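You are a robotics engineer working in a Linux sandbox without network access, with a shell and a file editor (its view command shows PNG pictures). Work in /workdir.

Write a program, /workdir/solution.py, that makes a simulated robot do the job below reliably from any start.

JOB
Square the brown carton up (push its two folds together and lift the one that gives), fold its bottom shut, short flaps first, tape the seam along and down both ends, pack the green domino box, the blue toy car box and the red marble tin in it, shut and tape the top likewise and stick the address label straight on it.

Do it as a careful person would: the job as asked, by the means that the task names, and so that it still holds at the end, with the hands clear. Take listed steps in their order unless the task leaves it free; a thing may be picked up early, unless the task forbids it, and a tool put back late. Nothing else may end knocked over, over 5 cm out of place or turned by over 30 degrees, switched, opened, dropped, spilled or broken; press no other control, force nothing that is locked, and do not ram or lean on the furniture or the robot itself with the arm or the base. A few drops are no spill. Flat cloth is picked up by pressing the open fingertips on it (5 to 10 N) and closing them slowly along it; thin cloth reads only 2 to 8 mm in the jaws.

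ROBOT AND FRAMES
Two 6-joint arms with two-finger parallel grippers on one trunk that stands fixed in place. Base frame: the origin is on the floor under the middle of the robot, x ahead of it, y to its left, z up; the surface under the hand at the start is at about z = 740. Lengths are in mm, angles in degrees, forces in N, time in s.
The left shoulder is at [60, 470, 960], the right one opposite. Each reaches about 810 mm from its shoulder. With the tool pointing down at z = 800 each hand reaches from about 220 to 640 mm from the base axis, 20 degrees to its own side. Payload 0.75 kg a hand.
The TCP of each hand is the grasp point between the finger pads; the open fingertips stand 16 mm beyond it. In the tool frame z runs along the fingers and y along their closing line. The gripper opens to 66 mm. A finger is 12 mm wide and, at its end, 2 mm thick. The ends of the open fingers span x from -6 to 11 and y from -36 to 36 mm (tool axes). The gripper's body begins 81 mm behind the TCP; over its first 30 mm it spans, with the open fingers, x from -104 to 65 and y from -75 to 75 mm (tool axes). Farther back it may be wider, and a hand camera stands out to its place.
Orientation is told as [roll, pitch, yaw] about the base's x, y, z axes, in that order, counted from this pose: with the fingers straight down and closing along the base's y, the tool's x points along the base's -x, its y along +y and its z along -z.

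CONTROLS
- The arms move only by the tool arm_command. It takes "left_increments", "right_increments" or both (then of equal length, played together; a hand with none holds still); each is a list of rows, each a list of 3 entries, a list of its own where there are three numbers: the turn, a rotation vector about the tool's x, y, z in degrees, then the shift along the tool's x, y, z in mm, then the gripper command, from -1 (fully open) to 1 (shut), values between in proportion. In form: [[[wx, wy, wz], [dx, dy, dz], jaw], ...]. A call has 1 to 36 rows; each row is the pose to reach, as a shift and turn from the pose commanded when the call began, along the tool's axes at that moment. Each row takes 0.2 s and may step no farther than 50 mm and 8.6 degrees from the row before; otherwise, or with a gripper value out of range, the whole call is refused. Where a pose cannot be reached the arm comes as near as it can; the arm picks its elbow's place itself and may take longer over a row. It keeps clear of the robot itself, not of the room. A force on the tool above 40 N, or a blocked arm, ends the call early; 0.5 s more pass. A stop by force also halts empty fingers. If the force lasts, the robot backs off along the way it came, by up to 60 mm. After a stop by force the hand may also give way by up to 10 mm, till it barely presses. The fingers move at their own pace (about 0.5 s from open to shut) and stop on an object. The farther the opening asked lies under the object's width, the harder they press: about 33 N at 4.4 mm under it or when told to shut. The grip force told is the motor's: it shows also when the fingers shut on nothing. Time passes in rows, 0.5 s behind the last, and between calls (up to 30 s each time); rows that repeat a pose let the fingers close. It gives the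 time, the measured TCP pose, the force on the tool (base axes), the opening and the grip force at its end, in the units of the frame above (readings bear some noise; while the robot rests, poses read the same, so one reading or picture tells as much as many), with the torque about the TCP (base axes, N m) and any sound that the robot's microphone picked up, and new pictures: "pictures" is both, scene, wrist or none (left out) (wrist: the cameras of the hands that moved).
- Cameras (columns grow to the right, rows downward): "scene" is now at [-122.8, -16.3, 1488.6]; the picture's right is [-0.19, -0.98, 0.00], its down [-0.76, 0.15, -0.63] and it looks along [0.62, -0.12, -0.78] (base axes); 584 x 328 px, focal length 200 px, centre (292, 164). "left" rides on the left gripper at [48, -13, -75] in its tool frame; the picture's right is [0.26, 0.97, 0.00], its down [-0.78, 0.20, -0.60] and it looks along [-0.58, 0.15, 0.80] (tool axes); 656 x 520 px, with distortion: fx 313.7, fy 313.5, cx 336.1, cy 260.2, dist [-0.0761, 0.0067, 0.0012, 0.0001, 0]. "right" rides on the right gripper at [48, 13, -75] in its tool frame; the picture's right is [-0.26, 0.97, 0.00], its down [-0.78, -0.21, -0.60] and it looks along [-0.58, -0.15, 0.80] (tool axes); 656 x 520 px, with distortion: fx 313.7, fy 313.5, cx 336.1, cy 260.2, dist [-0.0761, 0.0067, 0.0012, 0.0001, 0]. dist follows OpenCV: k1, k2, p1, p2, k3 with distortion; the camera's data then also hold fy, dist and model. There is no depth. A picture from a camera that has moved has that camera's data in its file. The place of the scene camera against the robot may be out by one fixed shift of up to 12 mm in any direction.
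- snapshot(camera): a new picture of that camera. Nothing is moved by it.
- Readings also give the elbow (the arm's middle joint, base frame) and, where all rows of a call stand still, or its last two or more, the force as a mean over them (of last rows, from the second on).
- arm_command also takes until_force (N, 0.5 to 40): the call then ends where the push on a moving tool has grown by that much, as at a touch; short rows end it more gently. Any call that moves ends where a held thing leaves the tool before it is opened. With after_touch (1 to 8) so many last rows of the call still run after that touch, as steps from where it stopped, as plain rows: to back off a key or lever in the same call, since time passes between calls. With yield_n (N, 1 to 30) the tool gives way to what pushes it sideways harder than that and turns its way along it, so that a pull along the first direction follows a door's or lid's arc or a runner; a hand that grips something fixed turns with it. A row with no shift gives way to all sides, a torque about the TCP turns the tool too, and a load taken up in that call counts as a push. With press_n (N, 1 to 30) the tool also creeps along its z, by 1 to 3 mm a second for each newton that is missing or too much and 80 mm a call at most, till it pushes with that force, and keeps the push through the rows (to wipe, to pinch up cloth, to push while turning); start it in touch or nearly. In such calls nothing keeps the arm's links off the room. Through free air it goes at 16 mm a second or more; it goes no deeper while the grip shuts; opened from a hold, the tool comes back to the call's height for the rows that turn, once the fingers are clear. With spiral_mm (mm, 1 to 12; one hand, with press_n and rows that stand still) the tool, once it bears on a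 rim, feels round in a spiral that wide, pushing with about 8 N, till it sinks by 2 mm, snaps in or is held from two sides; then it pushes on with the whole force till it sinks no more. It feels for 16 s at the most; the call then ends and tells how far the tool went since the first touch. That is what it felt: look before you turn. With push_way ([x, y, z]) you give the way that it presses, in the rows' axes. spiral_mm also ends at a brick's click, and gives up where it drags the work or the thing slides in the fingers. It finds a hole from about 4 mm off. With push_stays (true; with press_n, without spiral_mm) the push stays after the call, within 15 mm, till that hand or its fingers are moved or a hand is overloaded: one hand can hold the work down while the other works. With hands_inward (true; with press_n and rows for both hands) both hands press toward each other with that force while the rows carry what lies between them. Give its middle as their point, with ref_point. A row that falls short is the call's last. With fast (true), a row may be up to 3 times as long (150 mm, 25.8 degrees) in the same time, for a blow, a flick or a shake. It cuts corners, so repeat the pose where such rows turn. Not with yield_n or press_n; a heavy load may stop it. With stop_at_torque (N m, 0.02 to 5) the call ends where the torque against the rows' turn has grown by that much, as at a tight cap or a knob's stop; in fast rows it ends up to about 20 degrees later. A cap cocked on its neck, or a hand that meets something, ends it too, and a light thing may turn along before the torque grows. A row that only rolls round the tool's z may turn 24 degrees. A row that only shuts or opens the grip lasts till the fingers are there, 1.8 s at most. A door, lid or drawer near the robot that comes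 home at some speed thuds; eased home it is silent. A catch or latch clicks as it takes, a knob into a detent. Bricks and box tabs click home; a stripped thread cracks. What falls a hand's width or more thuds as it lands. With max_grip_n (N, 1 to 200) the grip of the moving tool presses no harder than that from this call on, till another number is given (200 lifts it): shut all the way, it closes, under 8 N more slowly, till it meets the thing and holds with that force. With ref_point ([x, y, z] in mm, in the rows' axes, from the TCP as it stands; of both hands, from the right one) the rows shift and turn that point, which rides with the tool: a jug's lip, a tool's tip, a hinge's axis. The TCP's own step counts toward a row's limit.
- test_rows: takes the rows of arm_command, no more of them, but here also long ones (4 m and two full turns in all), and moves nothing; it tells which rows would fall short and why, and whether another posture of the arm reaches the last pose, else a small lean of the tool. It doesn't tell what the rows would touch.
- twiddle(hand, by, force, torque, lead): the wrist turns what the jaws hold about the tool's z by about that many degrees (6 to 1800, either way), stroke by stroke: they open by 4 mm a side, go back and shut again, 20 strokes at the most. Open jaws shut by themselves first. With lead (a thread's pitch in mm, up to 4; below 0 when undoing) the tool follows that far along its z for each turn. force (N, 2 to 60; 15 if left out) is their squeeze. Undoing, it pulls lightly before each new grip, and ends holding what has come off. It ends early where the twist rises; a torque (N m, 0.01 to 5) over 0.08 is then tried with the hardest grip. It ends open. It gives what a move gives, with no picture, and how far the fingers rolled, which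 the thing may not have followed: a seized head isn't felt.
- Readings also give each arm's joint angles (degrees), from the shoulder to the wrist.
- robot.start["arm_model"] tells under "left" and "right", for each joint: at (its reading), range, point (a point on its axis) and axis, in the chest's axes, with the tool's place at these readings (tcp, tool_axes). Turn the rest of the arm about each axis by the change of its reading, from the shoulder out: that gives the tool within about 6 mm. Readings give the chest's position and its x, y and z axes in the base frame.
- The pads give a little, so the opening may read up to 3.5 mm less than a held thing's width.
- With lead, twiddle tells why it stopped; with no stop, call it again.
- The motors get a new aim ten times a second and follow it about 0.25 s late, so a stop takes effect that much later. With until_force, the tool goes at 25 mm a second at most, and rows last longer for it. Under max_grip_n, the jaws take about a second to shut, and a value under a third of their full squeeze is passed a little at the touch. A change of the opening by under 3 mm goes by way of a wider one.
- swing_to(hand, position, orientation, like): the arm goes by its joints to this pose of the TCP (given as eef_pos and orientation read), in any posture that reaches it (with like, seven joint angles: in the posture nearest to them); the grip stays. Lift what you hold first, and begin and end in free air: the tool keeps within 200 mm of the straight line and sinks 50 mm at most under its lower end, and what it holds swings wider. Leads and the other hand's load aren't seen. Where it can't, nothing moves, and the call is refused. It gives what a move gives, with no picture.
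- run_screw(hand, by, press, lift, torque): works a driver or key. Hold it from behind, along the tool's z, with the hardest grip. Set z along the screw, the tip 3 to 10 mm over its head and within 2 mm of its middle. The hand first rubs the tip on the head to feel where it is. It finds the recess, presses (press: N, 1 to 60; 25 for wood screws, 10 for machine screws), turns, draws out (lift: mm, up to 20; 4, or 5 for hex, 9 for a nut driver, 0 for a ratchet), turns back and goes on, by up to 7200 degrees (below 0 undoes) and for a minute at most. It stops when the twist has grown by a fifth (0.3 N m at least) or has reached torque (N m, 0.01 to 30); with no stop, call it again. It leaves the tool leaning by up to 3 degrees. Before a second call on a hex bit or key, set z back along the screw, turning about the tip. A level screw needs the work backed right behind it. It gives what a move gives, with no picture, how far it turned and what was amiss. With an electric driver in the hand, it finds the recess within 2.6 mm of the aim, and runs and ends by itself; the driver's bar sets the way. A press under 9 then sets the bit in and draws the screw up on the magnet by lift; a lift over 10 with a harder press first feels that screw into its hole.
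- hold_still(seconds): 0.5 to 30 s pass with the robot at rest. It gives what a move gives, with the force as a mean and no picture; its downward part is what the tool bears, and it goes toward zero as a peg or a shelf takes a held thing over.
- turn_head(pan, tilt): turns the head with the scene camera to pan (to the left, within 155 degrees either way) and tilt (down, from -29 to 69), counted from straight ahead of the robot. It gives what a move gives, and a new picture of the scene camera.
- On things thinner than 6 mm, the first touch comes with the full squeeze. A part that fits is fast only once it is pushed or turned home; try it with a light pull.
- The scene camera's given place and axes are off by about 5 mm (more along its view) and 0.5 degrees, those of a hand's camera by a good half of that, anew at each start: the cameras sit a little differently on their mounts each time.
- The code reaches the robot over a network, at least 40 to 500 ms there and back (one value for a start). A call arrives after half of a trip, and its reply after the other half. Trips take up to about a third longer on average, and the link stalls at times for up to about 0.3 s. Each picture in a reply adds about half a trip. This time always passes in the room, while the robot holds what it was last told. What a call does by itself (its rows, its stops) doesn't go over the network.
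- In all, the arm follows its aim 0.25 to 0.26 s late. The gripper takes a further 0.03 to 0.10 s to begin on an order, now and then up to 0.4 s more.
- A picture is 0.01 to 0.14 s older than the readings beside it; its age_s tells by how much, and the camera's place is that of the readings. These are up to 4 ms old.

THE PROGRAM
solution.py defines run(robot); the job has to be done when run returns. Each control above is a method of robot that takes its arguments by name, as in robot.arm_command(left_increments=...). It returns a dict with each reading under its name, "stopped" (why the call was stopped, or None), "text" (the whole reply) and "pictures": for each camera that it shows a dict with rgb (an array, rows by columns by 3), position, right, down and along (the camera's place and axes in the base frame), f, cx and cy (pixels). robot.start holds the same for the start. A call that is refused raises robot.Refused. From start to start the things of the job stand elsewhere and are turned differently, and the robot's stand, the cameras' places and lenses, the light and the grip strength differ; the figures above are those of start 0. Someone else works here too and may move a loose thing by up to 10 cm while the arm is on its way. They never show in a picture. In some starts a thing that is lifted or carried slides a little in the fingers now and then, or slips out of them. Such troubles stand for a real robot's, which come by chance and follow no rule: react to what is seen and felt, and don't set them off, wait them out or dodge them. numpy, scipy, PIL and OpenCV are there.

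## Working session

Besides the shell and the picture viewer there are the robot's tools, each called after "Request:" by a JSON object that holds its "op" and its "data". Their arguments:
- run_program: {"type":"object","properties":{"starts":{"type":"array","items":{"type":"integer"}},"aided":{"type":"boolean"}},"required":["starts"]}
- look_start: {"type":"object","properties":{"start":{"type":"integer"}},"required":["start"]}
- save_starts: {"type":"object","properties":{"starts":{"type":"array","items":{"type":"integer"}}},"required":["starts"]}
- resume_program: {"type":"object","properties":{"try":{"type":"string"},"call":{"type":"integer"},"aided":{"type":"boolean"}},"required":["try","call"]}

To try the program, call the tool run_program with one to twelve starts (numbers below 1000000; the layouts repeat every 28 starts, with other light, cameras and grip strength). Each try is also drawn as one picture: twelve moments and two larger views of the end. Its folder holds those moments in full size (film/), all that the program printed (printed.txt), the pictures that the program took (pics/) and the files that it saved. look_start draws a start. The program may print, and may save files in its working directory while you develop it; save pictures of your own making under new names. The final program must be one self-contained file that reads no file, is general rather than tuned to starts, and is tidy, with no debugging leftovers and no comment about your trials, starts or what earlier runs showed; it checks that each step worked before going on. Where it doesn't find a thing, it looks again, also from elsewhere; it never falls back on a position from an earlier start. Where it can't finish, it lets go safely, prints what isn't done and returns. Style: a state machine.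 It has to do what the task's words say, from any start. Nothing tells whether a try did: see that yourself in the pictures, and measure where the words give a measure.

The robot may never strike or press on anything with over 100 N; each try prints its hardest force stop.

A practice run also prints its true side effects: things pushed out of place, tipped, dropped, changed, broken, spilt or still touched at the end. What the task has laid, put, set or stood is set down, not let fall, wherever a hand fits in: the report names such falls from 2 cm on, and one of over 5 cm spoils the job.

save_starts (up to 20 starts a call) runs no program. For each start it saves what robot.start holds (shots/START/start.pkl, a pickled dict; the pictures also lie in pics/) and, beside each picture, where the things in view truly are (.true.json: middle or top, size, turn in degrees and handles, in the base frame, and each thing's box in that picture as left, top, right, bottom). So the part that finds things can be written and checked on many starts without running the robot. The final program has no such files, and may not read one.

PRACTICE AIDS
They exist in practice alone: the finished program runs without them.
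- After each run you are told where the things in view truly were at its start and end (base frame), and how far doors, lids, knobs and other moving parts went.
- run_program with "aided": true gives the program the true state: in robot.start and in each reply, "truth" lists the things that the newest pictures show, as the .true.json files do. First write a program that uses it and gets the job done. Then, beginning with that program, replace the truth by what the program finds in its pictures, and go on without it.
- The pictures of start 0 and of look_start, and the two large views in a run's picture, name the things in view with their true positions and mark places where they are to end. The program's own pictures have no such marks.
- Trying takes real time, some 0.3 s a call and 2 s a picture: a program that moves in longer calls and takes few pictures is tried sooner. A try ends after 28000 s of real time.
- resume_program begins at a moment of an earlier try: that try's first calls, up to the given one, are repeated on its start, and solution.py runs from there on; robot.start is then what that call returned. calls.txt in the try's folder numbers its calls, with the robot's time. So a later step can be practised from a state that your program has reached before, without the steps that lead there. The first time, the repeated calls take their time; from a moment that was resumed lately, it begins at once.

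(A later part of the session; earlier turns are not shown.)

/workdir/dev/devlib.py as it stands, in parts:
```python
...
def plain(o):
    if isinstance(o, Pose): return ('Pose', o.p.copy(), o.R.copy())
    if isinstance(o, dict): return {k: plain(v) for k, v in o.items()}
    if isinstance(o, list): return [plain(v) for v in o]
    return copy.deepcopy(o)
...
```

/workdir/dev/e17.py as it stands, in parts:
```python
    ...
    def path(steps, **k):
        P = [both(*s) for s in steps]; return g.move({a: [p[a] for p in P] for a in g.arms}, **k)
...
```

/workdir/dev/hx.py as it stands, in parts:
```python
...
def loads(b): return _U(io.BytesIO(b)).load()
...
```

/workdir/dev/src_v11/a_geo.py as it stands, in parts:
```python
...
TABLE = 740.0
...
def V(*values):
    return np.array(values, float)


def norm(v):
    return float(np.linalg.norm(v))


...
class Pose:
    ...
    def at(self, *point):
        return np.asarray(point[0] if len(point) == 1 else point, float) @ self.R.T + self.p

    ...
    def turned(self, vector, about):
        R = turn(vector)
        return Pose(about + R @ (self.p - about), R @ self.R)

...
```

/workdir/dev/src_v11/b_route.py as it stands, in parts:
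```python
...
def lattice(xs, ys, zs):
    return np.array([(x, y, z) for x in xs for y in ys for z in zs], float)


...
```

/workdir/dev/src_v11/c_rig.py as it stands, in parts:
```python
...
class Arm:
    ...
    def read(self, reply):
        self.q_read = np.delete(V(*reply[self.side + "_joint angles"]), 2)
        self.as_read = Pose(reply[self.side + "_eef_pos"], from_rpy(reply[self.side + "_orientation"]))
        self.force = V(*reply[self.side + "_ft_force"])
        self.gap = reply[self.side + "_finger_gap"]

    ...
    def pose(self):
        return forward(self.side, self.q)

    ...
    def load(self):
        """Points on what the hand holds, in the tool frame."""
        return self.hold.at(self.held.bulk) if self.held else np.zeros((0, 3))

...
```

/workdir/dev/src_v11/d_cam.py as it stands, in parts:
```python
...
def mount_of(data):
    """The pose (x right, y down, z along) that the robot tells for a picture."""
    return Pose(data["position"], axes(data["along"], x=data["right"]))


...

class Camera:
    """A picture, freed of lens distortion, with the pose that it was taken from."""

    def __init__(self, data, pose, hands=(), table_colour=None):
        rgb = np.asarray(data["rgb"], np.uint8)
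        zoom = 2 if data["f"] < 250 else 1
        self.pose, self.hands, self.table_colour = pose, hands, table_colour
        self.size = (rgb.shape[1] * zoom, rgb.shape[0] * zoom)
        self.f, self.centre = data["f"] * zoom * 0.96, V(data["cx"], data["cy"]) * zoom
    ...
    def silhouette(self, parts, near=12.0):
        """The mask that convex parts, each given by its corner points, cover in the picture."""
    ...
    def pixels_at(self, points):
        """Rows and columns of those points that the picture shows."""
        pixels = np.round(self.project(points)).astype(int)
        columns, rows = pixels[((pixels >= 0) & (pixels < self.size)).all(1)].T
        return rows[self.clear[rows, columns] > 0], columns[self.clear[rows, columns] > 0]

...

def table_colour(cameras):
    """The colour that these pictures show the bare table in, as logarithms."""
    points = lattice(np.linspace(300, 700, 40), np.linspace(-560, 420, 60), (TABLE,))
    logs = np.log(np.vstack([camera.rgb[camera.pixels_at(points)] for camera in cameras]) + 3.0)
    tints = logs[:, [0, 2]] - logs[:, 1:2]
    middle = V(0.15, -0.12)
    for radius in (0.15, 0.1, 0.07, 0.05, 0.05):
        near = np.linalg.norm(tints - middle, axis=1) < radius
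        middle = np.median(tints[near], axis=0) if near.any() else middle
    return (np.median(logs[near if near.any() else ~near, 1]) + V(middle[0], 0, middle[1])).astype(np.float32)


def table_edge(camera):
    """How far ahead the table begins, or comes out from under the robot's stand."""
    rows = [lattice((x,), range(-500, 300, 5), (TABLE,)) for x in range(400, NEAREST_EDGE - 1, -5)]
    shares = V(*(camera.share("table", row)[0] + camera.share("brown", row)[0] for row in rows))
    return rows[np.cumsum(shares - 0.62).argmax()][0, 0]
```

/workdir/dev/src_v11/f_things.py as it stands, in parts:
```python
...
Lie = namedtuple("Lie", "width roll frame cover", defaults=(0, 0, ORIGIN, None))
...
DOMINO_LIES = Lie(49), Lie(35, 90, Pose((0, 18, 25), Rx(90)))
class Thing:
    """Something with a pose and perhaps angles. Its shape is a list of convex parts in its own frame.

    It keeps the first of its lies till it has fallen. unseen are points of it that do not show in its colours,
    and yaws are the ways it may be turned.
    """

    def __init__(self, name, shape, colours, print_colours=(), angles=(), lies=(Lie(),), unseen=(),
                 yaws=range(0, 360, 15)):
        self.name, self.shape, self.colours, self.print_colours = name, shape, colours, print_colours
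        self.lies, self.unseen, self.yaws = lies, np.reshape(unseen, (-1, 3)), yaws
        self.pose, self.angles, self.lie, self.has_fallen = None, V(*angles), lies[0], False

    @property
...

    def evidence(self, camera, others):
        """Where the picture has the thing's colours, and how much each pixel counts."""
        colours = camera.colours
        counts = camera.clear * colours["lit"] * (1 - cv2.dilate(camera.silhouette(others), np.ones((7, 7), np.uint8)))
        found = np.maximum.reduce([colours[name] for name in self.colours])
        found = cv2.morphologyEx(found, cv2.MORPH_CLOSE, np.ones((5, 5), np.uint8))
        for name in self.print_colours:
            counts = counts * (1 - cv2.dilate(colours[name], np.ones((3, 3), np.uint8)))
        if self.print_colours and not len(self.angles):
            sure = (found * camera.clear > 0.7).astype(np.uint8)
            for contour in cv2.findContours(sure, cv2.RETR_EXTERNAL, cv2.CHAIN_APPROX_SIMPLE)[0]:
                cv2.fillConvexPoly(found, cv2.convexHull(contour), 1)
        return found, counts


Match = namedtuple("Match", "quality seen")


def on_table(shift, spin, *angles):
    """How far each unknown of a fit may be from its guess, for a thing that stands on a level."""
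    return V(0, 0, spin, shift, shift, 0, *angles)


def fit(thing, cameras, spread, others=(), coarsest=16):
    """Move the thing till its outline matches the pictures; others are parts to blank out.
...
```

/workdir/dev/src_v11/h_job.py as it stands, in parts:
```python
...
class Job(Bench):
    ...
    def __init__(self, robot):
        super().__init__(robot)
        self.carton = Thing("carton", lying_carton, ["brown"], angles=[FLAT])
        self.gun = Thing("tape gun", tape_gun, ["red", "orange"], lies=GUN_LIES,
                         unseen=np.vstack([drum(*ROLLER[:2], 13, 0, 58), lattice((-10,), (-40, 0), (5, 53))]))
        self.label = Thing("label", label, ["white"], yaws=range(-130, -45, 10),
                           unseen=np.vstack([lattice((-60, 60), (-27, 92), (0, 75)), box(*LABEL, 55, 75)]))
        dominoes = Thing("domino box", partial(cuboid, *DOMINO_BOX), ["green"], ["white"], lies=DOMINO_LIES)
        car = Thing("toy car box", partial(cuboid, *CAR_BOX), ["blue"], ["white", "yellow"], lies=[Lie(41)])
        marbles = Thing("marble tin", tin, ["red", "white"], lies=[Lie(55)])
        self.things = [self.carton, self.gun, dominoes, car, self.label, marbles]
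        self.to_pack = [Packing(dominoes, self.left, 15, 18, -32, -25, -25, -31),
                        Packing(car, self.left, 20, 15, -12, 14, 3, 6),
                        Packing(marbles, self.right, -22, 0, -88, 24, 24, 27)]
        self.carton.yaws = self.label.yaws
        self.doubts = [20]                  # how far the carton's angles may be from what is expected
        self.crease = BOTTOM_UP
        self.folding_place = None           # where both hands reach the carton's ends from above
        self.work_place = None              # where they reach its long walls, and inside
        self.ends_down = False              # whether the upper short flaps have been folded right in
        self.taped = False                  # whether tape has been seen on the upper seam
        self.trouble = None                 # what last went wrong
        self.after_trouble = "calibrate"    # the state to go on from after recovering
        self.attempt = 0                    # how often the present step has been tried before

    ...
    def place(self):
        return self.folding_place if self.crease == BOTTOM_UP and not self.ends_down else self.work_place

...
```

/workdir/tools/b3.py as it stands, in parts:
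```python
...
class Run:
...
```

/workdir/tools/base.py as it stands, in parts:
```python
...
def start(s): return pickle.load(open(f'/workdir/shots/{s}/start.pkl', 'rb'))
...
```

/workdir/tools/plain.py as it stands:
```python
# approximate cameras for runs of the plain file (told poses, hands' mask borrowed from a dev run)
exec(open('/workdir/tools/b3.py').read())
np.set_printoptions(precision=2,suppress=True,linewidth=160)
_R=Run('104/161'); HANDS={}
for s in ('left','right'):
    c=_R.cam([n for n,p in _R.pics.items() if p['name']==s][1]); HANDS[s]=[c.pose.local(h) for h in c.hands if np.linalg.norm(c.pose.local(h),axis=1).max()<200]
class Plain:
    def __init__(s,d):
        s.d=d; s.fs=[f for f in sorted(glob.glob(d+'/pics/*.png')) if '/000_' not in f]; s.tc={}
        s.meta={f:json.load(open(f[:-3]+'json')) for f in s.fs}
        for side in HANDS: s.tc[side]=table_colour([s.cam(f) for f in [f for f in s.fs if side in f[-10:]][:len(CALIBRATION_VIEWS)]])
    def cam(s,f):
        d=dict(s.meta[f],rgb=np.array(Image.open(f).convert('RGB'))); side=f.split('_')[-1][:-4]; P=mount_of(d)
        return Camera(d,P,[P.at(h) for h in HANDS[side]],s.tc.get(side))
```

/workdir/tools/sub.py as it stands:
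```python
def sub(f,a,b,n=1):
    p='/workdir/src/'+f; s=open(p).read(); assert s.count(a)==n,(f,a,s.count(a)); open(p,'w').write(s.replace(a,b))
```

```bash
cd /workdir && python3 - <<'E'
import sys; sys.path.insert(0,'tools')
from sub import sub
s=open('src/d_cam.py').read()
a=s[s.index('def table_colour'):s.index('def table_edge')]
sub('d_cam.py',a,'''def table_colour(cameras):
    """The colour that these pictures show the bare table in, as logarithms.

    Whatever a camera's cast, two tints are common there: the flat carton's, and the table's, which is the bluer one.
    """
    points = lattice(np.linspace(300, 700, 40), np.linspace(-560, 420, 60), (TABLE,))
    logs = np.log(np.vstack([camera.rgb[camera.pixels_at(points)] for camera in cameras]) + 3.0)
    tints = logs - logs[:, 1:2]

    def like(tint):
        return np.linalg.norm(tints - tint, axis=1) < 0.05

    counts = V(*(like(tint).sum() for tint in tints[::20]))
    common = tints[::20][counts > counts.max() / 2]
    middle = common[common[:, 2].argmax()]
    for _ in range(6):
        middle = np.median(tints[like(middle)], axis=0)
    return (np.median(logs[like(middle), 1]) + middle).astype(np.float32)


''')
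E
cat > /tmp/t7.py <<'E'
import pickle,numpy as np
np.set_printoptions(precision=3,suppress=True)
D=pickle.load(open('/tmp/logs.pk','rb'))
def old(logs):
    tints = logs[:, [0, 2]] - logs[:, 1:2]; middle=np.array([.15,-.12])
    for radius in (0.15, 0.1, 0.07, 0.05, 0.05):
        near = np.linalg.norm(tints - middle, axis=1) < radius
        middle = np.median(tints[near], axis=0) if near.any() else middle
    return np.median(logs[near if near.any() else ~near, 1]) + np.array([middle[0], 0, middle[1]])
def new(logs):
    tints = logs - logs[:, 1:2]; like=lambda t: np.linalg.norm(tints - t, axis=1) < 0.05
    counts=np.array([like(t).sum() for t in tints[::20]]); common=tints[::20][counts>counts.max()/2]; middle=common[common[:,2].argmax()]
    for _ in range(6): middle=np.median(tints[like(middle)],axis=0)
    return np.median(logs[like(middle),1])+middle
d=sorted((abs(new(L)-old(L)).max(),k) for k,L in D.items()); print(len(d),d[-5:])
n=new(D['d161','right']); print(np.exp(n)-3,n-n[1])
E
python3 /tmp/t7.py
```

```text
117 [(np.float64(0.0005145356429450132), ('153', 'right')), (np.float64(0.001054296354905837), ('153', 'left')), (np.float64(0.011560822401076365), ('165', 'left')), (np.float64(0.20223441743833348), ('d161', 'right')), (np.float64(0.22685266399896964), ('161', 'right'))]
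[97.    68.    55.091] [ 0.342  0.    -0.201]
```

Request:
{"op": "save_starts", "data": {"starts": [1020,1021,1022,1023,1024,1025,1026,1027,1028,1029,1030,1031,1032,1033,1034,1035,1036,1037,1038,1039]}}

```text
shots/1020: start.pkl, pics/000_scene.true.json, pics/000_right.true.json, pics/000_left.true.json
shots/1021: start.pkl, pics/000_scene.true.json, pics/000_right.true.json, pics/000_left.true.json
shots/1022: start.pkl, pics/000_scene.true.json, pics/000_right.true.json, pics/000_left.true.json
shots/1023: start.pkl, pics/000_scene.true.json, pics/000_right.true.json, pics/000_left.true.json
shots/1024: start.pkl, pics/000_scene.true.json, pics/000_right.true.json, pics/000_left.true.json
shots/1025: start.pkl, pics/000_scene.true.json, pics/000_right.true.json, pics/000_left.true.json
shots/1026: start.pkl, pics/000_scene.true.json, pics/000_right.true.json, pics/000_left.true.json
shots/1027: start.pkl, pics/000_scene.true.json, pics/000_right.true.json, pics/000_left.true.json
shots/1028: start.pkl, pics/000_scene.true.json, pics/000_right.true.json, pics/000_left.true.json
shots/1029: start.pkl, pics/000_scene.true.json, pics/000_right.true.json, pics/000_left.true.json
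shots/1030: start.pkl, pics/000_scene.true.json, pics/000_right.true.json, pics/000_left.true.json
shots/1031: start.pkl, pics/000_scene.true.json, pics/000_right.true.json, pics/000_left.true.json
shots/1032: start.pkl, pics/000_scene.true.json, pics/000_right.true.json, pics/000_left.true.json
shots/1033: start.pkl, pics/000_scene.true.json, pics/000_right.true.json, pics/000_left.true.json
shots/1034: start.pkl, pics/000_scene.true.json, pics/000_right.true.json, pics/000_left.true.json
shots/1035: start.pkl, pics/000_scene.true.json, pics/000_right.true.json, pics/000_left.true.json
shots/1036: start.pkl, pics/000_scene.true.json, pics/000_right.true.json, pics/000_left.true.json
shots/1037: start.pkl, pics/000_scene.true.json, pics/000_right.true.json, pics/000_left.true.json
shots/1038: start.pkl, pics/000_scene.true.json, pics/000_right.true.json, pics/000_left.true.json
shots/1039: start.pkl, pics/000_scene.true.json, pics/000_right.true.json, pics/000_left.true.json
```

Request:
{"op": "save_starts", "data": {"starts": [1040,1041,1042,1043,1044,1045,1046,1047,1048,1049,1050,1051,1052,1053,1054,1055,1056,1057,1058,1059]}}

```text
shots/1040: start.pkl, pics/000_scene.true.json, pics/000_right.true.json, pics/000_left.true.json
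shots/1041: start.pkl, pics/000_scene.true.json, pics/000_right.true.json, pics/000_left.true.json
shots/1042: start.pkl, pics/000_scene.true.json, pics/000_right.true.json, pics/000_left.true.json
shots/1043: start.pkl, pics/000_scene.true.json, pics/000_right.true.json, pics/000_left.true.json
shots/1044: start.pkl, pics/000_scene.true.json, pics/000_right.true.json, pics/000_left.true.json
shots/1045: start.pkl, pics/000_scene.true.json, pics/000_right.true.json, pics/000_left.true.json
shots/1046: start.pkl, pics/000_scene.true.json, pics/000_right.true.json, pics/000_left.true.json
shots/1047: start.pkl, pics/000_scene.true.json, pics/000_right.true.json, pics/000_left.true.json
shots/1048: start.pkl, pics/000_scene.true.json, pics/000_right.true.json, pics/000_left.true.json
shots/1049: start.pkl, pics/000_scene.true.json, pics/000_right.true.json, pics/000_left.true.json
shots/1050: start.pkl, pics/000_scene.true.json, pics/000_right.true.json, pics/000_left.true.json
shots/1051: start.pkl, pics/000_scene.true.json, pics/000_right.true.json, pics/000_left.true.json
shots/1052: start.pkl, pics/000_scene.true.json, pics/000_right.true.json, pics/000_left.true.json
shots/1053: start.pkl, pics/000_scene.true.json, pics/000_right.true.json, pics/000_left.true.json
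shots/1054: start.pkl, pics/000_scene.true.json, pics/000_right.true.json, pics/000_left.true.json
shots/1055: start.pkl, pics/000_scene.true.json, pics/000_right.true.json, pics/000_left.true.json
shots/1056: start.pkl, pics/000_scene.true.json, pics/000_right.true.json, pics/000_left.true.json
shots/1057: start.pkl, pics/000_scene.true.json, pics/000_right.true.json, pics/000_left.true.json
shots/1058: start.pkl, pics/000_scene.true.json, pics/000_right.true.json, pics/000_left.true.json
shots/1059: start.pkl, pics/000_scene.true.json, pics/000_right.true.json, pics/000_left.true.json
```

Request:
{"op": "save_starts", "data": {"starts": [1060,1061,1062,1063,1064,1065,1066,1067,1068,1069,1070,1071,1072,1073,1074,1075,1076,1077,1078,1079]}}

```text
shots/1060: start.pkl, pics/000_scene.true.json, pics/000_right.true.json, pics/000_left.true.json
shots/1061: start.pkl, pics/000_scene.true.json, pics/000_right.true.json, pics/000_left.true.json
shots/1062: start.pkl, pics/000_scene.true.json, pics/000_right.true.json, pics/000_left.true.json
shots/1063: start.pkl, pics/000_scene.true.json, pics/000_right.true.json, pics/000_left.true.json
shots/1064: start.pkl, pics/000_scene.true.json, pics/000_right.true.json, pics/000_left.true.json
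shots/1065: start.pkl, pics/000_scene.true.json, pics/000_right.true.json, pics/000_left.true.json
shots/1066: start.pkl, pics/000_scene.true.json, pics/000_right.true.json, pics/000_left.true.json
shots/1067: start.pkl, pics/000_scene.true.json, pics/000_right.true.json, pics/000_left.true.json
shots/1068: start.pkl, pics/000_scene.true.json, pics/000_right.true.json, pics/000_left.true.json
shots/1069: start.pkl, pics/000_scene.true.json, pics/000_right.true.json, pics/000_left.true.json
shots/1070: start.pkl, pics/000_scene.true.json, pics/000_right.true.json, pics/000_left.true.json
shots/1071: start.pkl, pics/000_scene.true.json, pics/000_right.true.json, pics/000_left.true.json
shots/1072: start.pkl, pics/000_scene.true.json, pics/000_right.true.json, pics/000_left.true.json
shots/1073: start.pkl, pics/000_scene.true.json, pics/000_right.true.json, pics/000_left.true.json
shots/1074: start.pkl, pics/000_scene.true.json, pics/000_right.true.json, pics/000_left.true.json
shots/1075: start.pkl, pics/000_scene.true.json, pics/000_right.true.json, pics/000_left.true.json
shots/1076: start.pkl, pics/000_scene.true.json, pics/000_right.true.json, pics/000_left.true.json
shots/1077: start.pkl, pics/000_scene.true.json, pics/000_right.true.json, pics/000_left.true.json
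shots/1078: start.pkl, pics/000_scene.true.json, pics/000_right.true.json, pics/000_left.true.json
shots/1079: start.pkl, pics/000_scene.true.json, pics/000_right.true.json, pics/000_left.true.json
```

Request:
{"op": "save_starts", "data": {"starts": [1080,1081,1082,1083,1084,1085,1086,1087,1088,1089,1090,1091,1092,1093,1094,1095,1096,1097,1098,1099]}}

```text
shots/1080: start.pkl, pics/000_scene.true.json, pics/000_right.true.json, pics/000_left.true.json
shots/1081: start.pkl, pics/000_scene.true.json, pics/000_right.true.json, pics/000_left.true.json
shots/1082: start.pkl, pics/000_scene.true.json, pics/000_right.true.json, pics/000_left.true.json
shots/1083: start.pkl, pics/000_scene.true.json, pics/000_right.true.json, pics/000_left.true.json
shots/1084: start.pkl, pics/000_scene.true.json, pics/000_right.true.json, pics/000_left.true.json
shots/1085: start.pkl, pics/000_scene.true.json, pics/000_right.true.json, pics/000_left.true.json
shots/1086: start.pkl, pics/000_scene.true.json, pics/000_right.true.json, pics/000_left.true.json
shots/1087: start.pkl, pics/000_scene.true.json, pics/000_right.true.json, pics/000_left.true.json
shots/1088: start.pkl, pics/000_scene.true.json, pics/000_right.true.json, pics/000_left.true.json
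shots/1089: start.pkl, pics/000_scene.true.json, pics/000_right.true.json, pics/000_left.true.json
shots/1090: start.pkl, pics/000_scene.true.json, pics/000_right.true.json, pics/000_left.true.json
shots/1091: start.pkl, pics/000_scene.true.json, pics/000_right.true.json, pics/000_left.true.json
shots/1092: start.pkl, pics/000_scene.true.json, pics/000_right.true.json, pics/000_left.true.json
shots/1093: start.pkl, pics/000_scene.true.json, pics/000_right.true.json, pics/000_left.true.json
shots/1094: start.pkl, pics/000_scene.true.json, pics/000_right.true.json, pics/000_left.true.json
shots/1095: start.pkl, pics/000_scene.true.json, pics/000_right.true.json, pics/000_left.true.json
shots/1096: start.pkl, pics/000_scene.true.json, pics/000_right.true.json, pics/000_left.true.json
shots/1097: start.pkl, pics/000_scene.true.json, pics/000_right.true.json, pics/000_left.true.json
shots/1098: start.pkl, pics/000_scene.true.json, pics/000_right.true.json, pics/000_left.true.json
shots/1099: start.pkl, pics/000_scene.true.json, pics/000_right.true.json, pics/000_left.true.json
```

Request:
{"op": "save_starts", "data": {"starts": [1100,1101,1102,1103,1104,1105,1106,1107,1108,1109,1110,1111,1112,1113,1114,1115,1116,1117,1118,1119]}}

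```text
shots/1100: start.pkl, pics/000_scene.true.json, pics/000_right.true.json, pics/000_left.true.json
shots/1101: start.pkl, pics/000_scene.true.json, pics/000_right.true.json, pics/000_left.true.json
shots/1102: start.pkl, pics/000_scene.true.json, pics/000_right.true.json, pics/000_left.true.json
shots/1103: start.pkl, pics/000_scene.true.json, pics/000_right.true.json, pics/000_left.true.json
shots/1104: start.pkl, pics/000_scene.true.json, pics/000_right.true.json, pics/000_left.true.json
shots/1105: start.pkl, pics/000_scene.true.json, pics/000_right.true.json, pics/000_left.true.json
shots/1106: start.pkl, pics/000_scene.true.json, pics/000_right.true.json, pics/000_left.true.json
shots/1107: start.pkl, pics/000_scene.true.json, pics/000_right.true.json, pics/000_left.true.json
shots/1108: start.pkl, pics/000_scene.true.json, pics/000_right.true.json, pics/000_left.true.json
shots/1109: start.pkl, pics/000_scene.true.json, pics/000_right.true.json, pics/000_left.true.json
shots/1110: start.pkl, pics/000_scene.true.json, pics/000_right.true.json, pics/000_left.true.json
shots/1111: start.pkl, pics/000_scene.true.json, pics/000_right.true.json, pics/000_left.true.json
shots/1112: start.pkl, pics/000_scene.true.json, pics/000_right.true.json, pics/000_left.true.json
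shots/1113: start.pkl, pics/000_scene.true.json, pics/000_right.true.json, pics/000_left.true.json
shots/1114: start.pkl, pics/000_scene.true.json, pics/000_right.true.json, pics/000_left.true.json
shots/1115: start.pkl, pics/000_scene.true.json, pics/000_right.true.json, pics/000_left.true.json
shots/1116: start.pkl, pics/000_scene.true.json, pics/000_right.true.json, pics/000_left.true.json
shots/1117: start.pkl, pics/000_scene.true.json, pics/000_right.true.json, pics/000_left.true.json
shots/1118: start.pkl, pics/000_scene.true.json, pics/000_right.true.json, pics/000_left.true.json
shots/1119: start.pkl, pics/000_scene.true.json, pics/000_right.true.json, pics/000_left.true.json
```

Request:
{"op": "save_starts", "data": {"starts": [1120,1121,1122,1123,1124,1125,1126,1127,1128,1129,1130,1131,1132,1133,1134,1135,1136,1137,1138,1139]}}

```text
shots/1120: start.pkl, pics/000_scene.true.json, pics/000_right.true.json, pics/000_left.true.json
shots/1121: start.pkl, pics/000_scene.true.json, pics/000_right.true.json, pics/000_left.true.json
shots/1122: start.pkl, pics/000_scene.true.json, pics/000_right.true.json, pics/000_left.true.json
shots/1123: start.pkl, pics/000_scene.true.json, pics/000_right.true.json, pics/000_left.true.json
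shots/1124: start.pkl, pics/000_scene.true.json, pics/000_right.true.json, pics/000_left.true.json
shots/1125: start.pkl, pics/000_scene.true.json, pics/000_right.true.json, pics/000_left.true.json
shots/1126: start.pkl, pics/000_scene.true.json, pics/000_right.true.json, pics/000_left.true.json
shots/1127: start.pkl, pics/000_scene.true.json, pics/000_right.true.json, pics/000_left.true.json
shots/1128: start.pkl, pics/000_scene.true.json, pics/000_right.true.json, pics/000_left.true.json
shots/1129: start.pkl, pics/000_scene.true.json, pics/000_right.true.json, pics/000_left.true.json
shots/1130: start.pkl, pics/000_scene.true.json, pics/000_right.true.json, pics/000_left.true.json
shots/1131: start.pkl, pics/000_scene.true.json, pics/000_right.true.json, pics/000_left.true.json
shots/1132: start.pkl, pics/000_scene.true.json, pics/000_right.true.json, pics/000_left.true.json
shots/1133: start.pkl, pics/000_scene.true.json, pics/000_right.true.json, pics/000_left.true.json
shots/1134: start.pkl, pics/000_scene.true.json, pics/000_right.true.json, pics/000_left.true.json
shots/1135: start.pkl, pics/000_scene.true.json, pics/000_right.true.json, pics/000_left.true.json
shots/1136: start.pkl, pics/000_scene.true.json, pics/000_right.true.json, pics/000_left.true.json
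shots/1137: start.pkl, pics/000_scene.true.json, pics/000_right.true.json, pics/000_left.true.json
shots/1138: start.pkl, pics/000_scene.true.json, pics/000_right.true.json, pics/000_left.true.json
shots/1139: start.pkl, pics/000_scene.true.json, pics/000_right.true.json, pics/000_left.true.json
```

Request:
{"op": "save_starts", "data": {"starts": [1140,1141,1142,1143,1144,1145,1146,1147,1148,1149,1150,1151,1152,1153,1154,1155,1156,1157,1158,1159]}}

```text
shots/1140: start.pkl, pics/000_scene.true.json, pics/000_right.true.json, pics/000_left.true.json
shots/1141: start.pkl, pics/000_scene.true.json, pics/000_right.true.json, pics/000_left.true.json
shots/1142: start.pkl, pics/000_scene.true.json, pics/000_right.true.json, pics/000_left.true.json
shots/1143: start.pkl, pics/000_scene.true.json, pics/000_right.true.json, pics/000_left.true.json
shots/1144: start.pkl, pics/000_scene.true.json, pics/000_right.true.json, pics/000_left.true.json
shots/1145: start.pkl, pics/000_scene.true.json, pics/000_right.true.json, pics/000_left.true.json
shots/1146: start.pkl, pics/000_scene.true.json, pics/000_right.true.json, pics/000_left.true.json
shots/1147: start.pkl, pics/000_scene.true.json, pics/000_right.true.json, pics/000_left.true.json
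shots/1148: start.pkl, pics/000_scene.true.json, pics/000_right.true.json, pics/000_left.true.json
shots/1149: start.pkl, pics/000_scene.true.json, pics/000_right.true.json, pics/000_left.true.json
shots/1150: start.pkl, pics/000_scene.true.json, pics/000_right.true.json, pics/000_left.true.json
shots/1151: start.pkl, pics/000_scene.true.json, pics/000_right.true.json, pics/000_left.true.json
shots/1152: start.pkl, pics/000_scene.true.json, pics/000_right.true.json, pics/000_left.true.json
shots/1153: start.pkl, pics/000_scene.true.json, pics/000_right.true.json, pics/000_left.true.json
shots/1154: start.pkl, pics/000_scene.true.json, pics/000_right.true.json, pics/000_left.true.json
shots/1155: start.pkl, pics/000_scene.true.json, pics/000_right.true.json, pics/000_left.true.json
shots/1156: start.pkl, pics/000_scene.true.json, pics/000_right.true.json, pics/000_left.true.json
shots/1157: start.pkl, pics/000_scene.true.json, pics/000_right.true.json, pics/000_left.true.json
shots/1158: start.pkl, pics/000_scene.true.json, pics/000_right.true.json, pics/000_left.true.json
shots/1159: start.pkl, pics/000_scene.true.json, pics/000_right.true.json, pics/000_left.true.json
```

```bash
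cd /workdir && nproc && python3 - <<'E'
import sys; sys.path.insert(0,'tools')
from sub import sub
s=open('src/f_things.py').read()
a=s[s.index('    def evidence'):s.index('Match = namedtuple')]
sub('f_things.py',a,'''    def evidence(self, camera, others):
        """Where the picture has the thing's colours, and how much each pixel counts.

        The print on one of the goods is filled in, by way of the first colour, which goes round it.
        """
        colours = camera.colours
        in_view = camera.clear * (1 - cv2.dilate(camera.silhouette(others), np.ones((7, 7), np.uint8)))
        found, counts = closed(np.maximum.reduce([colours[name] for name in self.colours])), in_view * colours["lit"]
        for name in self.print_colours:
            counts = counts * (1 - cv2.dilate(colours[name], np.ones((3, 3), np.uint8)))
        if self.lie.width and len(self.shape()) == 1:
            sure = (closed(colours[self.colours[0]]) * in_view > 0.7).astype(np.uint8)
            for contour in cv2.findContours(sure, cv2.RETR_EXTERNAL, cv2.CHAIN_APPROX_SIMPLE)[0]:
                cv2.fillConvexPoly(found, cv2.convexHull(contour), 1)
        return found, counts


def closed(mask):
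    return cv2.morphologyEx(mask, cv2.MORPH_CLOSE, np.ones((5, 5), np.uint8))


''')
open('/tmp/old_ev.py','w').write('class Old:\n'+a)
E
cat > /tmp/t8.py <<'E'
exec(open('/workdir/tools/plain.py').read()); exec(open('/tmp/old_ev.py').read())
cv2.setNumThreads(1)
from multiprocessing import Pool
NEW=Thing.evidence
def job(s):
    S=start(s); out={}
    for nm in ('left','right','scene'):
        d=S['pictures'][nm]; P=mount_of(d); c=Camera(d,P,[P.at(h) for h in HANDS[nm]] if nm in HANDS else [])
        T={t['name']:t for t in json.load(open('/workdir/shots/%d/pics/000_%s.true.json'%(s,nm)))}
        t=c.table_colour=table_colour([c]); g=cv2.cvtColor(np.asarray(d['rgb'],np.uint8),cv2.COLOR_RGB2GRAY).astype(np.float32)
        hp=g-cv2.GaussianBlur(g,None,1.2); gr=lambda g:np.percentile(np.hypot(*np.gradient(g)),99.5)
        out[nm]=V(np.exp(t[1]),t[0]-t[1],t[2]-t[1],np.median(abs(hp)),gr(g)/gr(cv2.GaussianBlur(g,None,2)))
        if nm!='left' and 'red marble tin' in T:
            tr=T['red marble tin']; tr=V(*(tr.get('centre') or tr.get('middle'))); res=[]
            for ev in (Old.evidence,NEW):
                Thing.evidence=ev; th=Thing("marble tin", tin, ["red", "white"], lies=[Lie(55)]); th.pose=place(*tr[:2],0); m=fit(th,[c],on_table(30,10)); res+=[m.quality,m.seen,*th.pose.p[:2]]
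            out['tin'+nm]=V(*res)
    return s,out
with Pool(4) as p: O=dict(p.map(job,list(range(1000,1160))))
pickle.dump(O,open('/tmp/screen.pk','wb'))
for nm in ('left','right','scene'):
    for j,w in enumerate(('bright','warm','cool','grain','sharp')):
        v=sorted((o[nm][j],s) for s,o in O.items()); f=lambda v:' '.join('%d:%.2f'%x[::-1] for x in v); print(nm,w,f(v[:3]),'.. %.2f ..'%v[80][0],f(v[-3:]))
for nm in ('tinright','tinscene'):
    v=[(s,o[nm]) for s,o in O.items() if nm in o and o[nm][1]>.8]; A=np.array([x for s,x in v])
    if len(v): print(nm,len(v),np.percentile(A[:,0],[5,10,25,50]),np.percentile(A[:,4],[5,10,25,50]),'worse',[(s,x[[0,4]]) for s,x in v if x[4]<x[0]-.05],'shift',np.percentile(np.linalg.norm(A[:,2:4]-A[:,6:8],axis=1)[A[:,0]>.6],[50,100]))
E
time python3 /tmp/t8.py 2>&1 | tail -30
cat > /tmp/t9.py <<'E'
exec(open('/workdir/tools/plain.py').read())
for r in ('104/161','104/164','104/165','104/166','101/0','101/10','101/17','093/109','093/7'):
    R=Run(r); o=[]
    for f in [f for f in R.fits if b'marble tin' in f['after'] and f['coarsest'] and f['match'][1]>.3][-5:]:
        a,b=loads(f['thing']),loads(f['after']); th=Thing("marble tin", tin, ["red", "white"], lies=[Lie(55)]); th.pose=a.pose
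        m=fit(th,[R.cam(n) for n in f['pics']],f['spread'],f['others'],f['coarsest']); o.append('%.2f>%.2f d%.1f'%(f['match'][0],m.quality,norm(th.pose.p-b.pose.p)))
    print(r,' | '.join(o))
E
python3 /tmp/t9.py; grep -n "def check_packed" -A32 src/h_job.py
```

```text
2
multiprocessing.pool.RemoteTraceback: 
"""
Traceback (most recent call last):
  File "/tmp/t8.py", line 9, in job
    T={t['name']:t for t in json.load(open('/workdir/shots/%d/pics/000_%s.true.json'%(s,nm)))}
       ~^^^^^^^^
TypeError: string indices must be integers, not 'str'
"""

The above exception was the direct cause of the following exception:

Traceback (most recent call last):
  File "/tmp/t8.py", line 19, in <module>
    with Pool(4) as p: O=dict(p.map(job,list(range(1000,1160))))
                              ~~~~~^^^^^^^^^^^^^^^^^^^^^^^^^^^^
TypeError: string indices must be integers, not 'str'
104/161 0.88>0.94 d0.1 | 0.02>1.00 d8.0 | 0.33>1.00 d1.7 | 0.56>0.86 d0.1 | 0.26>0.57 d3.9
104/164 0.92>0.95 d0.1 | 0.99>1.00 d0.0 | 1.00>1.00 d0.2
104/165 1.00>1.00 d0.1 | 0.93>0.96 d0.1 | 0.98>1.00 d0.1 | 0.96>0.96 d0.3
104/166 0.99>1.00 d0.4 | 0.89>0.98 d0.1 | 0.98>1.00 d0.0 | 0.90>0.93 d0.7
101/0 0.91>0.92 d0.1 | 0.64>0.87 d0.6 | 0.86>0.88 d0.2 | 0.99>1.00 d0.1 | 0.96>0.96 d1.0
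101/10 0.92>0.94 d0.3 | 1.00>1.00 d0.1 | 0.89>0.91 d0.2 | 0.97>0.97 d0.0 | 0.96>0.97 d0.3
101/17 0.90>0.91 d0.2 | 1.00>1.00 d0.0 | 0.98>0.99 d0.3
093/109 1.00>1.00 d0.2 | 0.97>1.00 d0.1 | 1.00>1.00 d0.1 | 0.96>0.96 d0.5
093/7 0.74>0.92 d0.5 | 0.87>1.00 d0.1 | 0.97>0.97 d0.6
652:    def check_packed(self):
653-        """The thing's colour has to show inside the carton."""
654-        thing, arm = self.to_pack[0][:2]
655-        camera = self.view(arm, self.carton.pose.at(-20, 0, 40), 300 * UP)
656-        inside = self.carton.pose.at(lattice(range(-116, 117, 3), range(-81, 82, 3), (45,)))
657-        if camera.share(thing.colours[0], inside)[0] > 0.003:
658-            self.things.remove(thing)
659-            self.to_pack.pop(0)
660-        else:
661-            thing.pose = None
662-        return "inspect"
663-
664-    def close_gap(self):
665-        """Slide the middle box up against the tin, out of the far flap's way."""
666-        left, carton = self.left, self.carton.pose
667-
668-        def over_box(rise):
669-            tilt = np.interp(rise, (14, 50), (6, 14))
670-            frame = carton @ Pose((0, 96 * sind(tilt), 2 * CARD + CAR_BOX[2] + rise), Rx(tilt))
671-            return within_reach(left.side, hand(frame, (0, 0, 0), slant(20, 1, 0), (-1, 0, 0)), 592)
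672-
673-        way_in = [{left: over_box(rise)} for rise in (175, 110, 50, 14)]
674-        self.approach(way_in, SHUT)
675-        self.move(way_in, step=14)
676-        got_in = left.pose.p[2] - left.goal.p[2] < 13
677-        if got_in:
678-            self.drag(left, over_box(0), carton.R @ V(-8, 0, 0))
679-            self.move({left: left.goal + 12 * UP}, step=6, push={left: NO_PUSH})
680-        self.move(way_in[-2::-1], step=14)
681-        if not got_in:
682-            raise Trouble("the hand does not get into the carton")
683-        self.look_at_carton()
684-        return "fold_top"
real	0m1.253s
user	0m1.036s
sys	0m0.240s
```

```bash
cd /workdir && python3 - <<'E'
import sys; sys.path.insert(0,'tools')
from sub import sub
sub('f_things.py','''        """Where the picture has the thing's colours, and how much each pixel counts.

        The print on one of the goods is filled in, by way of the first colour, which goes round it.
        """
''','''        """Where the picture has the thing's colours, and how much each pixel counts."""
''')
sub('f_things.py','if self.lie.width and len(self.shape()) == 1:','if self.rimmed:')
sub('f_things.py','''    and yaws are the ways it may be turned.
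''','''    and yaws are the ways it may be turned. If it is rimmed, all that its first colour encloses belongs to it.
''')
sub('f_things.py','yaws=range(0, 360, 15)):','yaws=range(0, 360, 15), rimmed=False):')
sub('f_things.py','self.lies, self.unseen, self.yaws = lies, np.reshape(unseen, (-1, 3)), yaws','self.lies, self.unseen, self.yaws, self.rimmed = lies, np.reshape(unseen, (-1, 3)), yaws, rimmed')
sub('h_job.py','''["green"], ["white"], lies=DOMINO_LIES)''','''["green"], ["white"],
                         lies=DOMINO_LIES, rimmed=True)''')
sub('h_job.py','''["white", "yellow"], lies=[Lie(41)])''','''["white", "yellow"],
                    lies=[Lie(41)], rimmed=True)''')
sub('h_job.py','lies=[Lie(55)])','lies=[Lie(55)], rimmed=True)')
s=open('src/f_things.py').read(); a=s[s.index('def closed'):s.index('Match = namedtuple')]
sub('f_things.py',a,''); sub('d_cam.py','class Camera:',a+'class Camera:')
E
grep -n "closed\b" src/*.py dev/hx.py | cut -c1-100; head -c 300 shots/1000/pics/000_scene.true.json; echo
sed -i 's/lies=\[Lie(55)\])/lies=[Lie(55)],rimmed=True)/; s/Pool(4)/Pool(2)/' /tmp/t8.py /tmp/t9.py
sed -i "s/T={t\['name'\]:t for t in json.load(\(.*\))}/J=json.load(\1); T={t['name']:t for t in [v for v in J.values() if isinstance(v,list)][0]}/" /tmp/t8.py; time python3 /tmp/t8.py 2>&1 | tail -22
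```

```text
src/d_cam.py:17:def closed(mask):
src/f_things.py:132:        found, counts = closed(np.maximum.reduce([colours[name] for name in self
src/f_things.py:136:            sure = (closed(colours[self.colours[0]]) * in_view > 0.7).astype(np.
{"time_s": 0.0, "things": [{"name": "brown carton", "centre": [455.0, -45.0, 742.0], "size": [240.0, 101.0, 4.0], "yaw": -90.0, "tilt": 0, "foot_top_z": [740.0, 743.0]}, {"name": "green domino box", "centre": [445.0, 175.0, 758.0], "size": [140.0, 50.0, 36.0], "yaw": 86.0, "tilt": 0, "foot_top_z": [
left bright 1128:66.00 1054:69.00 1102:69.00 .. 92.00 .. 1077:124.00 1035:125.00 1117:125.00
left warm 1126:-0.03 1080:0.06 1077:0.07 .. 0.16 .. 1155:0.23 1144:0.23 1054:0.23
left cool 1058:-0.22 1031:-0.22 1092:-0.22 .. -0.12 .. 1154:-0.03 1126:0.00 1080:0.01
left grain 1113:0.52 1154:0.52 1070:0.52 .. 0.64 .. 1038:0.75 1094:0.75 1077:0.77
left sharp 1063:1.70 1035:1.76 1011:1.76 .. 2.40 .. 1086:3.13 1089:3.31 1115:3.35
right bright 1133:60.00 1128:62.00 1069:69.00 .. 98.00 .. 1095:136.00 1082:139.50 1131:169.00
right warm 1121:0.05 1006:0.07 1110:0.08 .. 0.16 .. 1049:0.25 1100:0.25 1139:0.27
right cool 1088:-0.43 1109:-0.24 1074:-0.22 .. -0.12 .. 1006:-0.04 1080:-0.04 1053:-0.03
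right grain 1046:0.58 1126:0.59 1128:0.59 .. 0.69 .. 1145:0.82 1135:0.84 1131:1.01
right sharp 1046:1.71 1126:1.87 1052:1.89 .. 2.44 .. 1007:3.30 1099:3.33 1133:3.45
scene bright 1050:53.00 1032:57.00 1128:57.00 .. 82.00 .. 1082:111.00 1087:124.00 1127:128.00
scene warm 1028:0.05 1003:0.05 1065:0.07 .. 0.17 .. 1071:0.30 1035:0.33 1116:0.35
scene cool 1071:-0.25 1116:-0.22 1035:-0.22 .. -0.12 .. 1125:-0.04 1028:-0.03 1003:0.00
scene grain 1007:0.59 1065:0.60 1047:0.60 .. 0.72 .. 1143:0.85 1097:0.85 1127:0.90
scene sharp 1093:2.41 1146:2.45 1141:2.46 .. 3.22 .. 1030:4.15 1097:4.15 1071:4.19
tinright 127 [0.53 0.67 0.77 0.87] [0.56 0.69 0.79 0.89] worse [] shift [0.29 0.87]
tinscene 160 [0.83 0.85 0.88 0.91] [0.84 0.87 0.9  0.92] worse [] shift [0.53 4.5 ]
real	0m30.208s
user	0m54.358s
sys	0m3.230s
```

```bash
cd /workdir && tools/mk
```

```text
built 17:56:05
```

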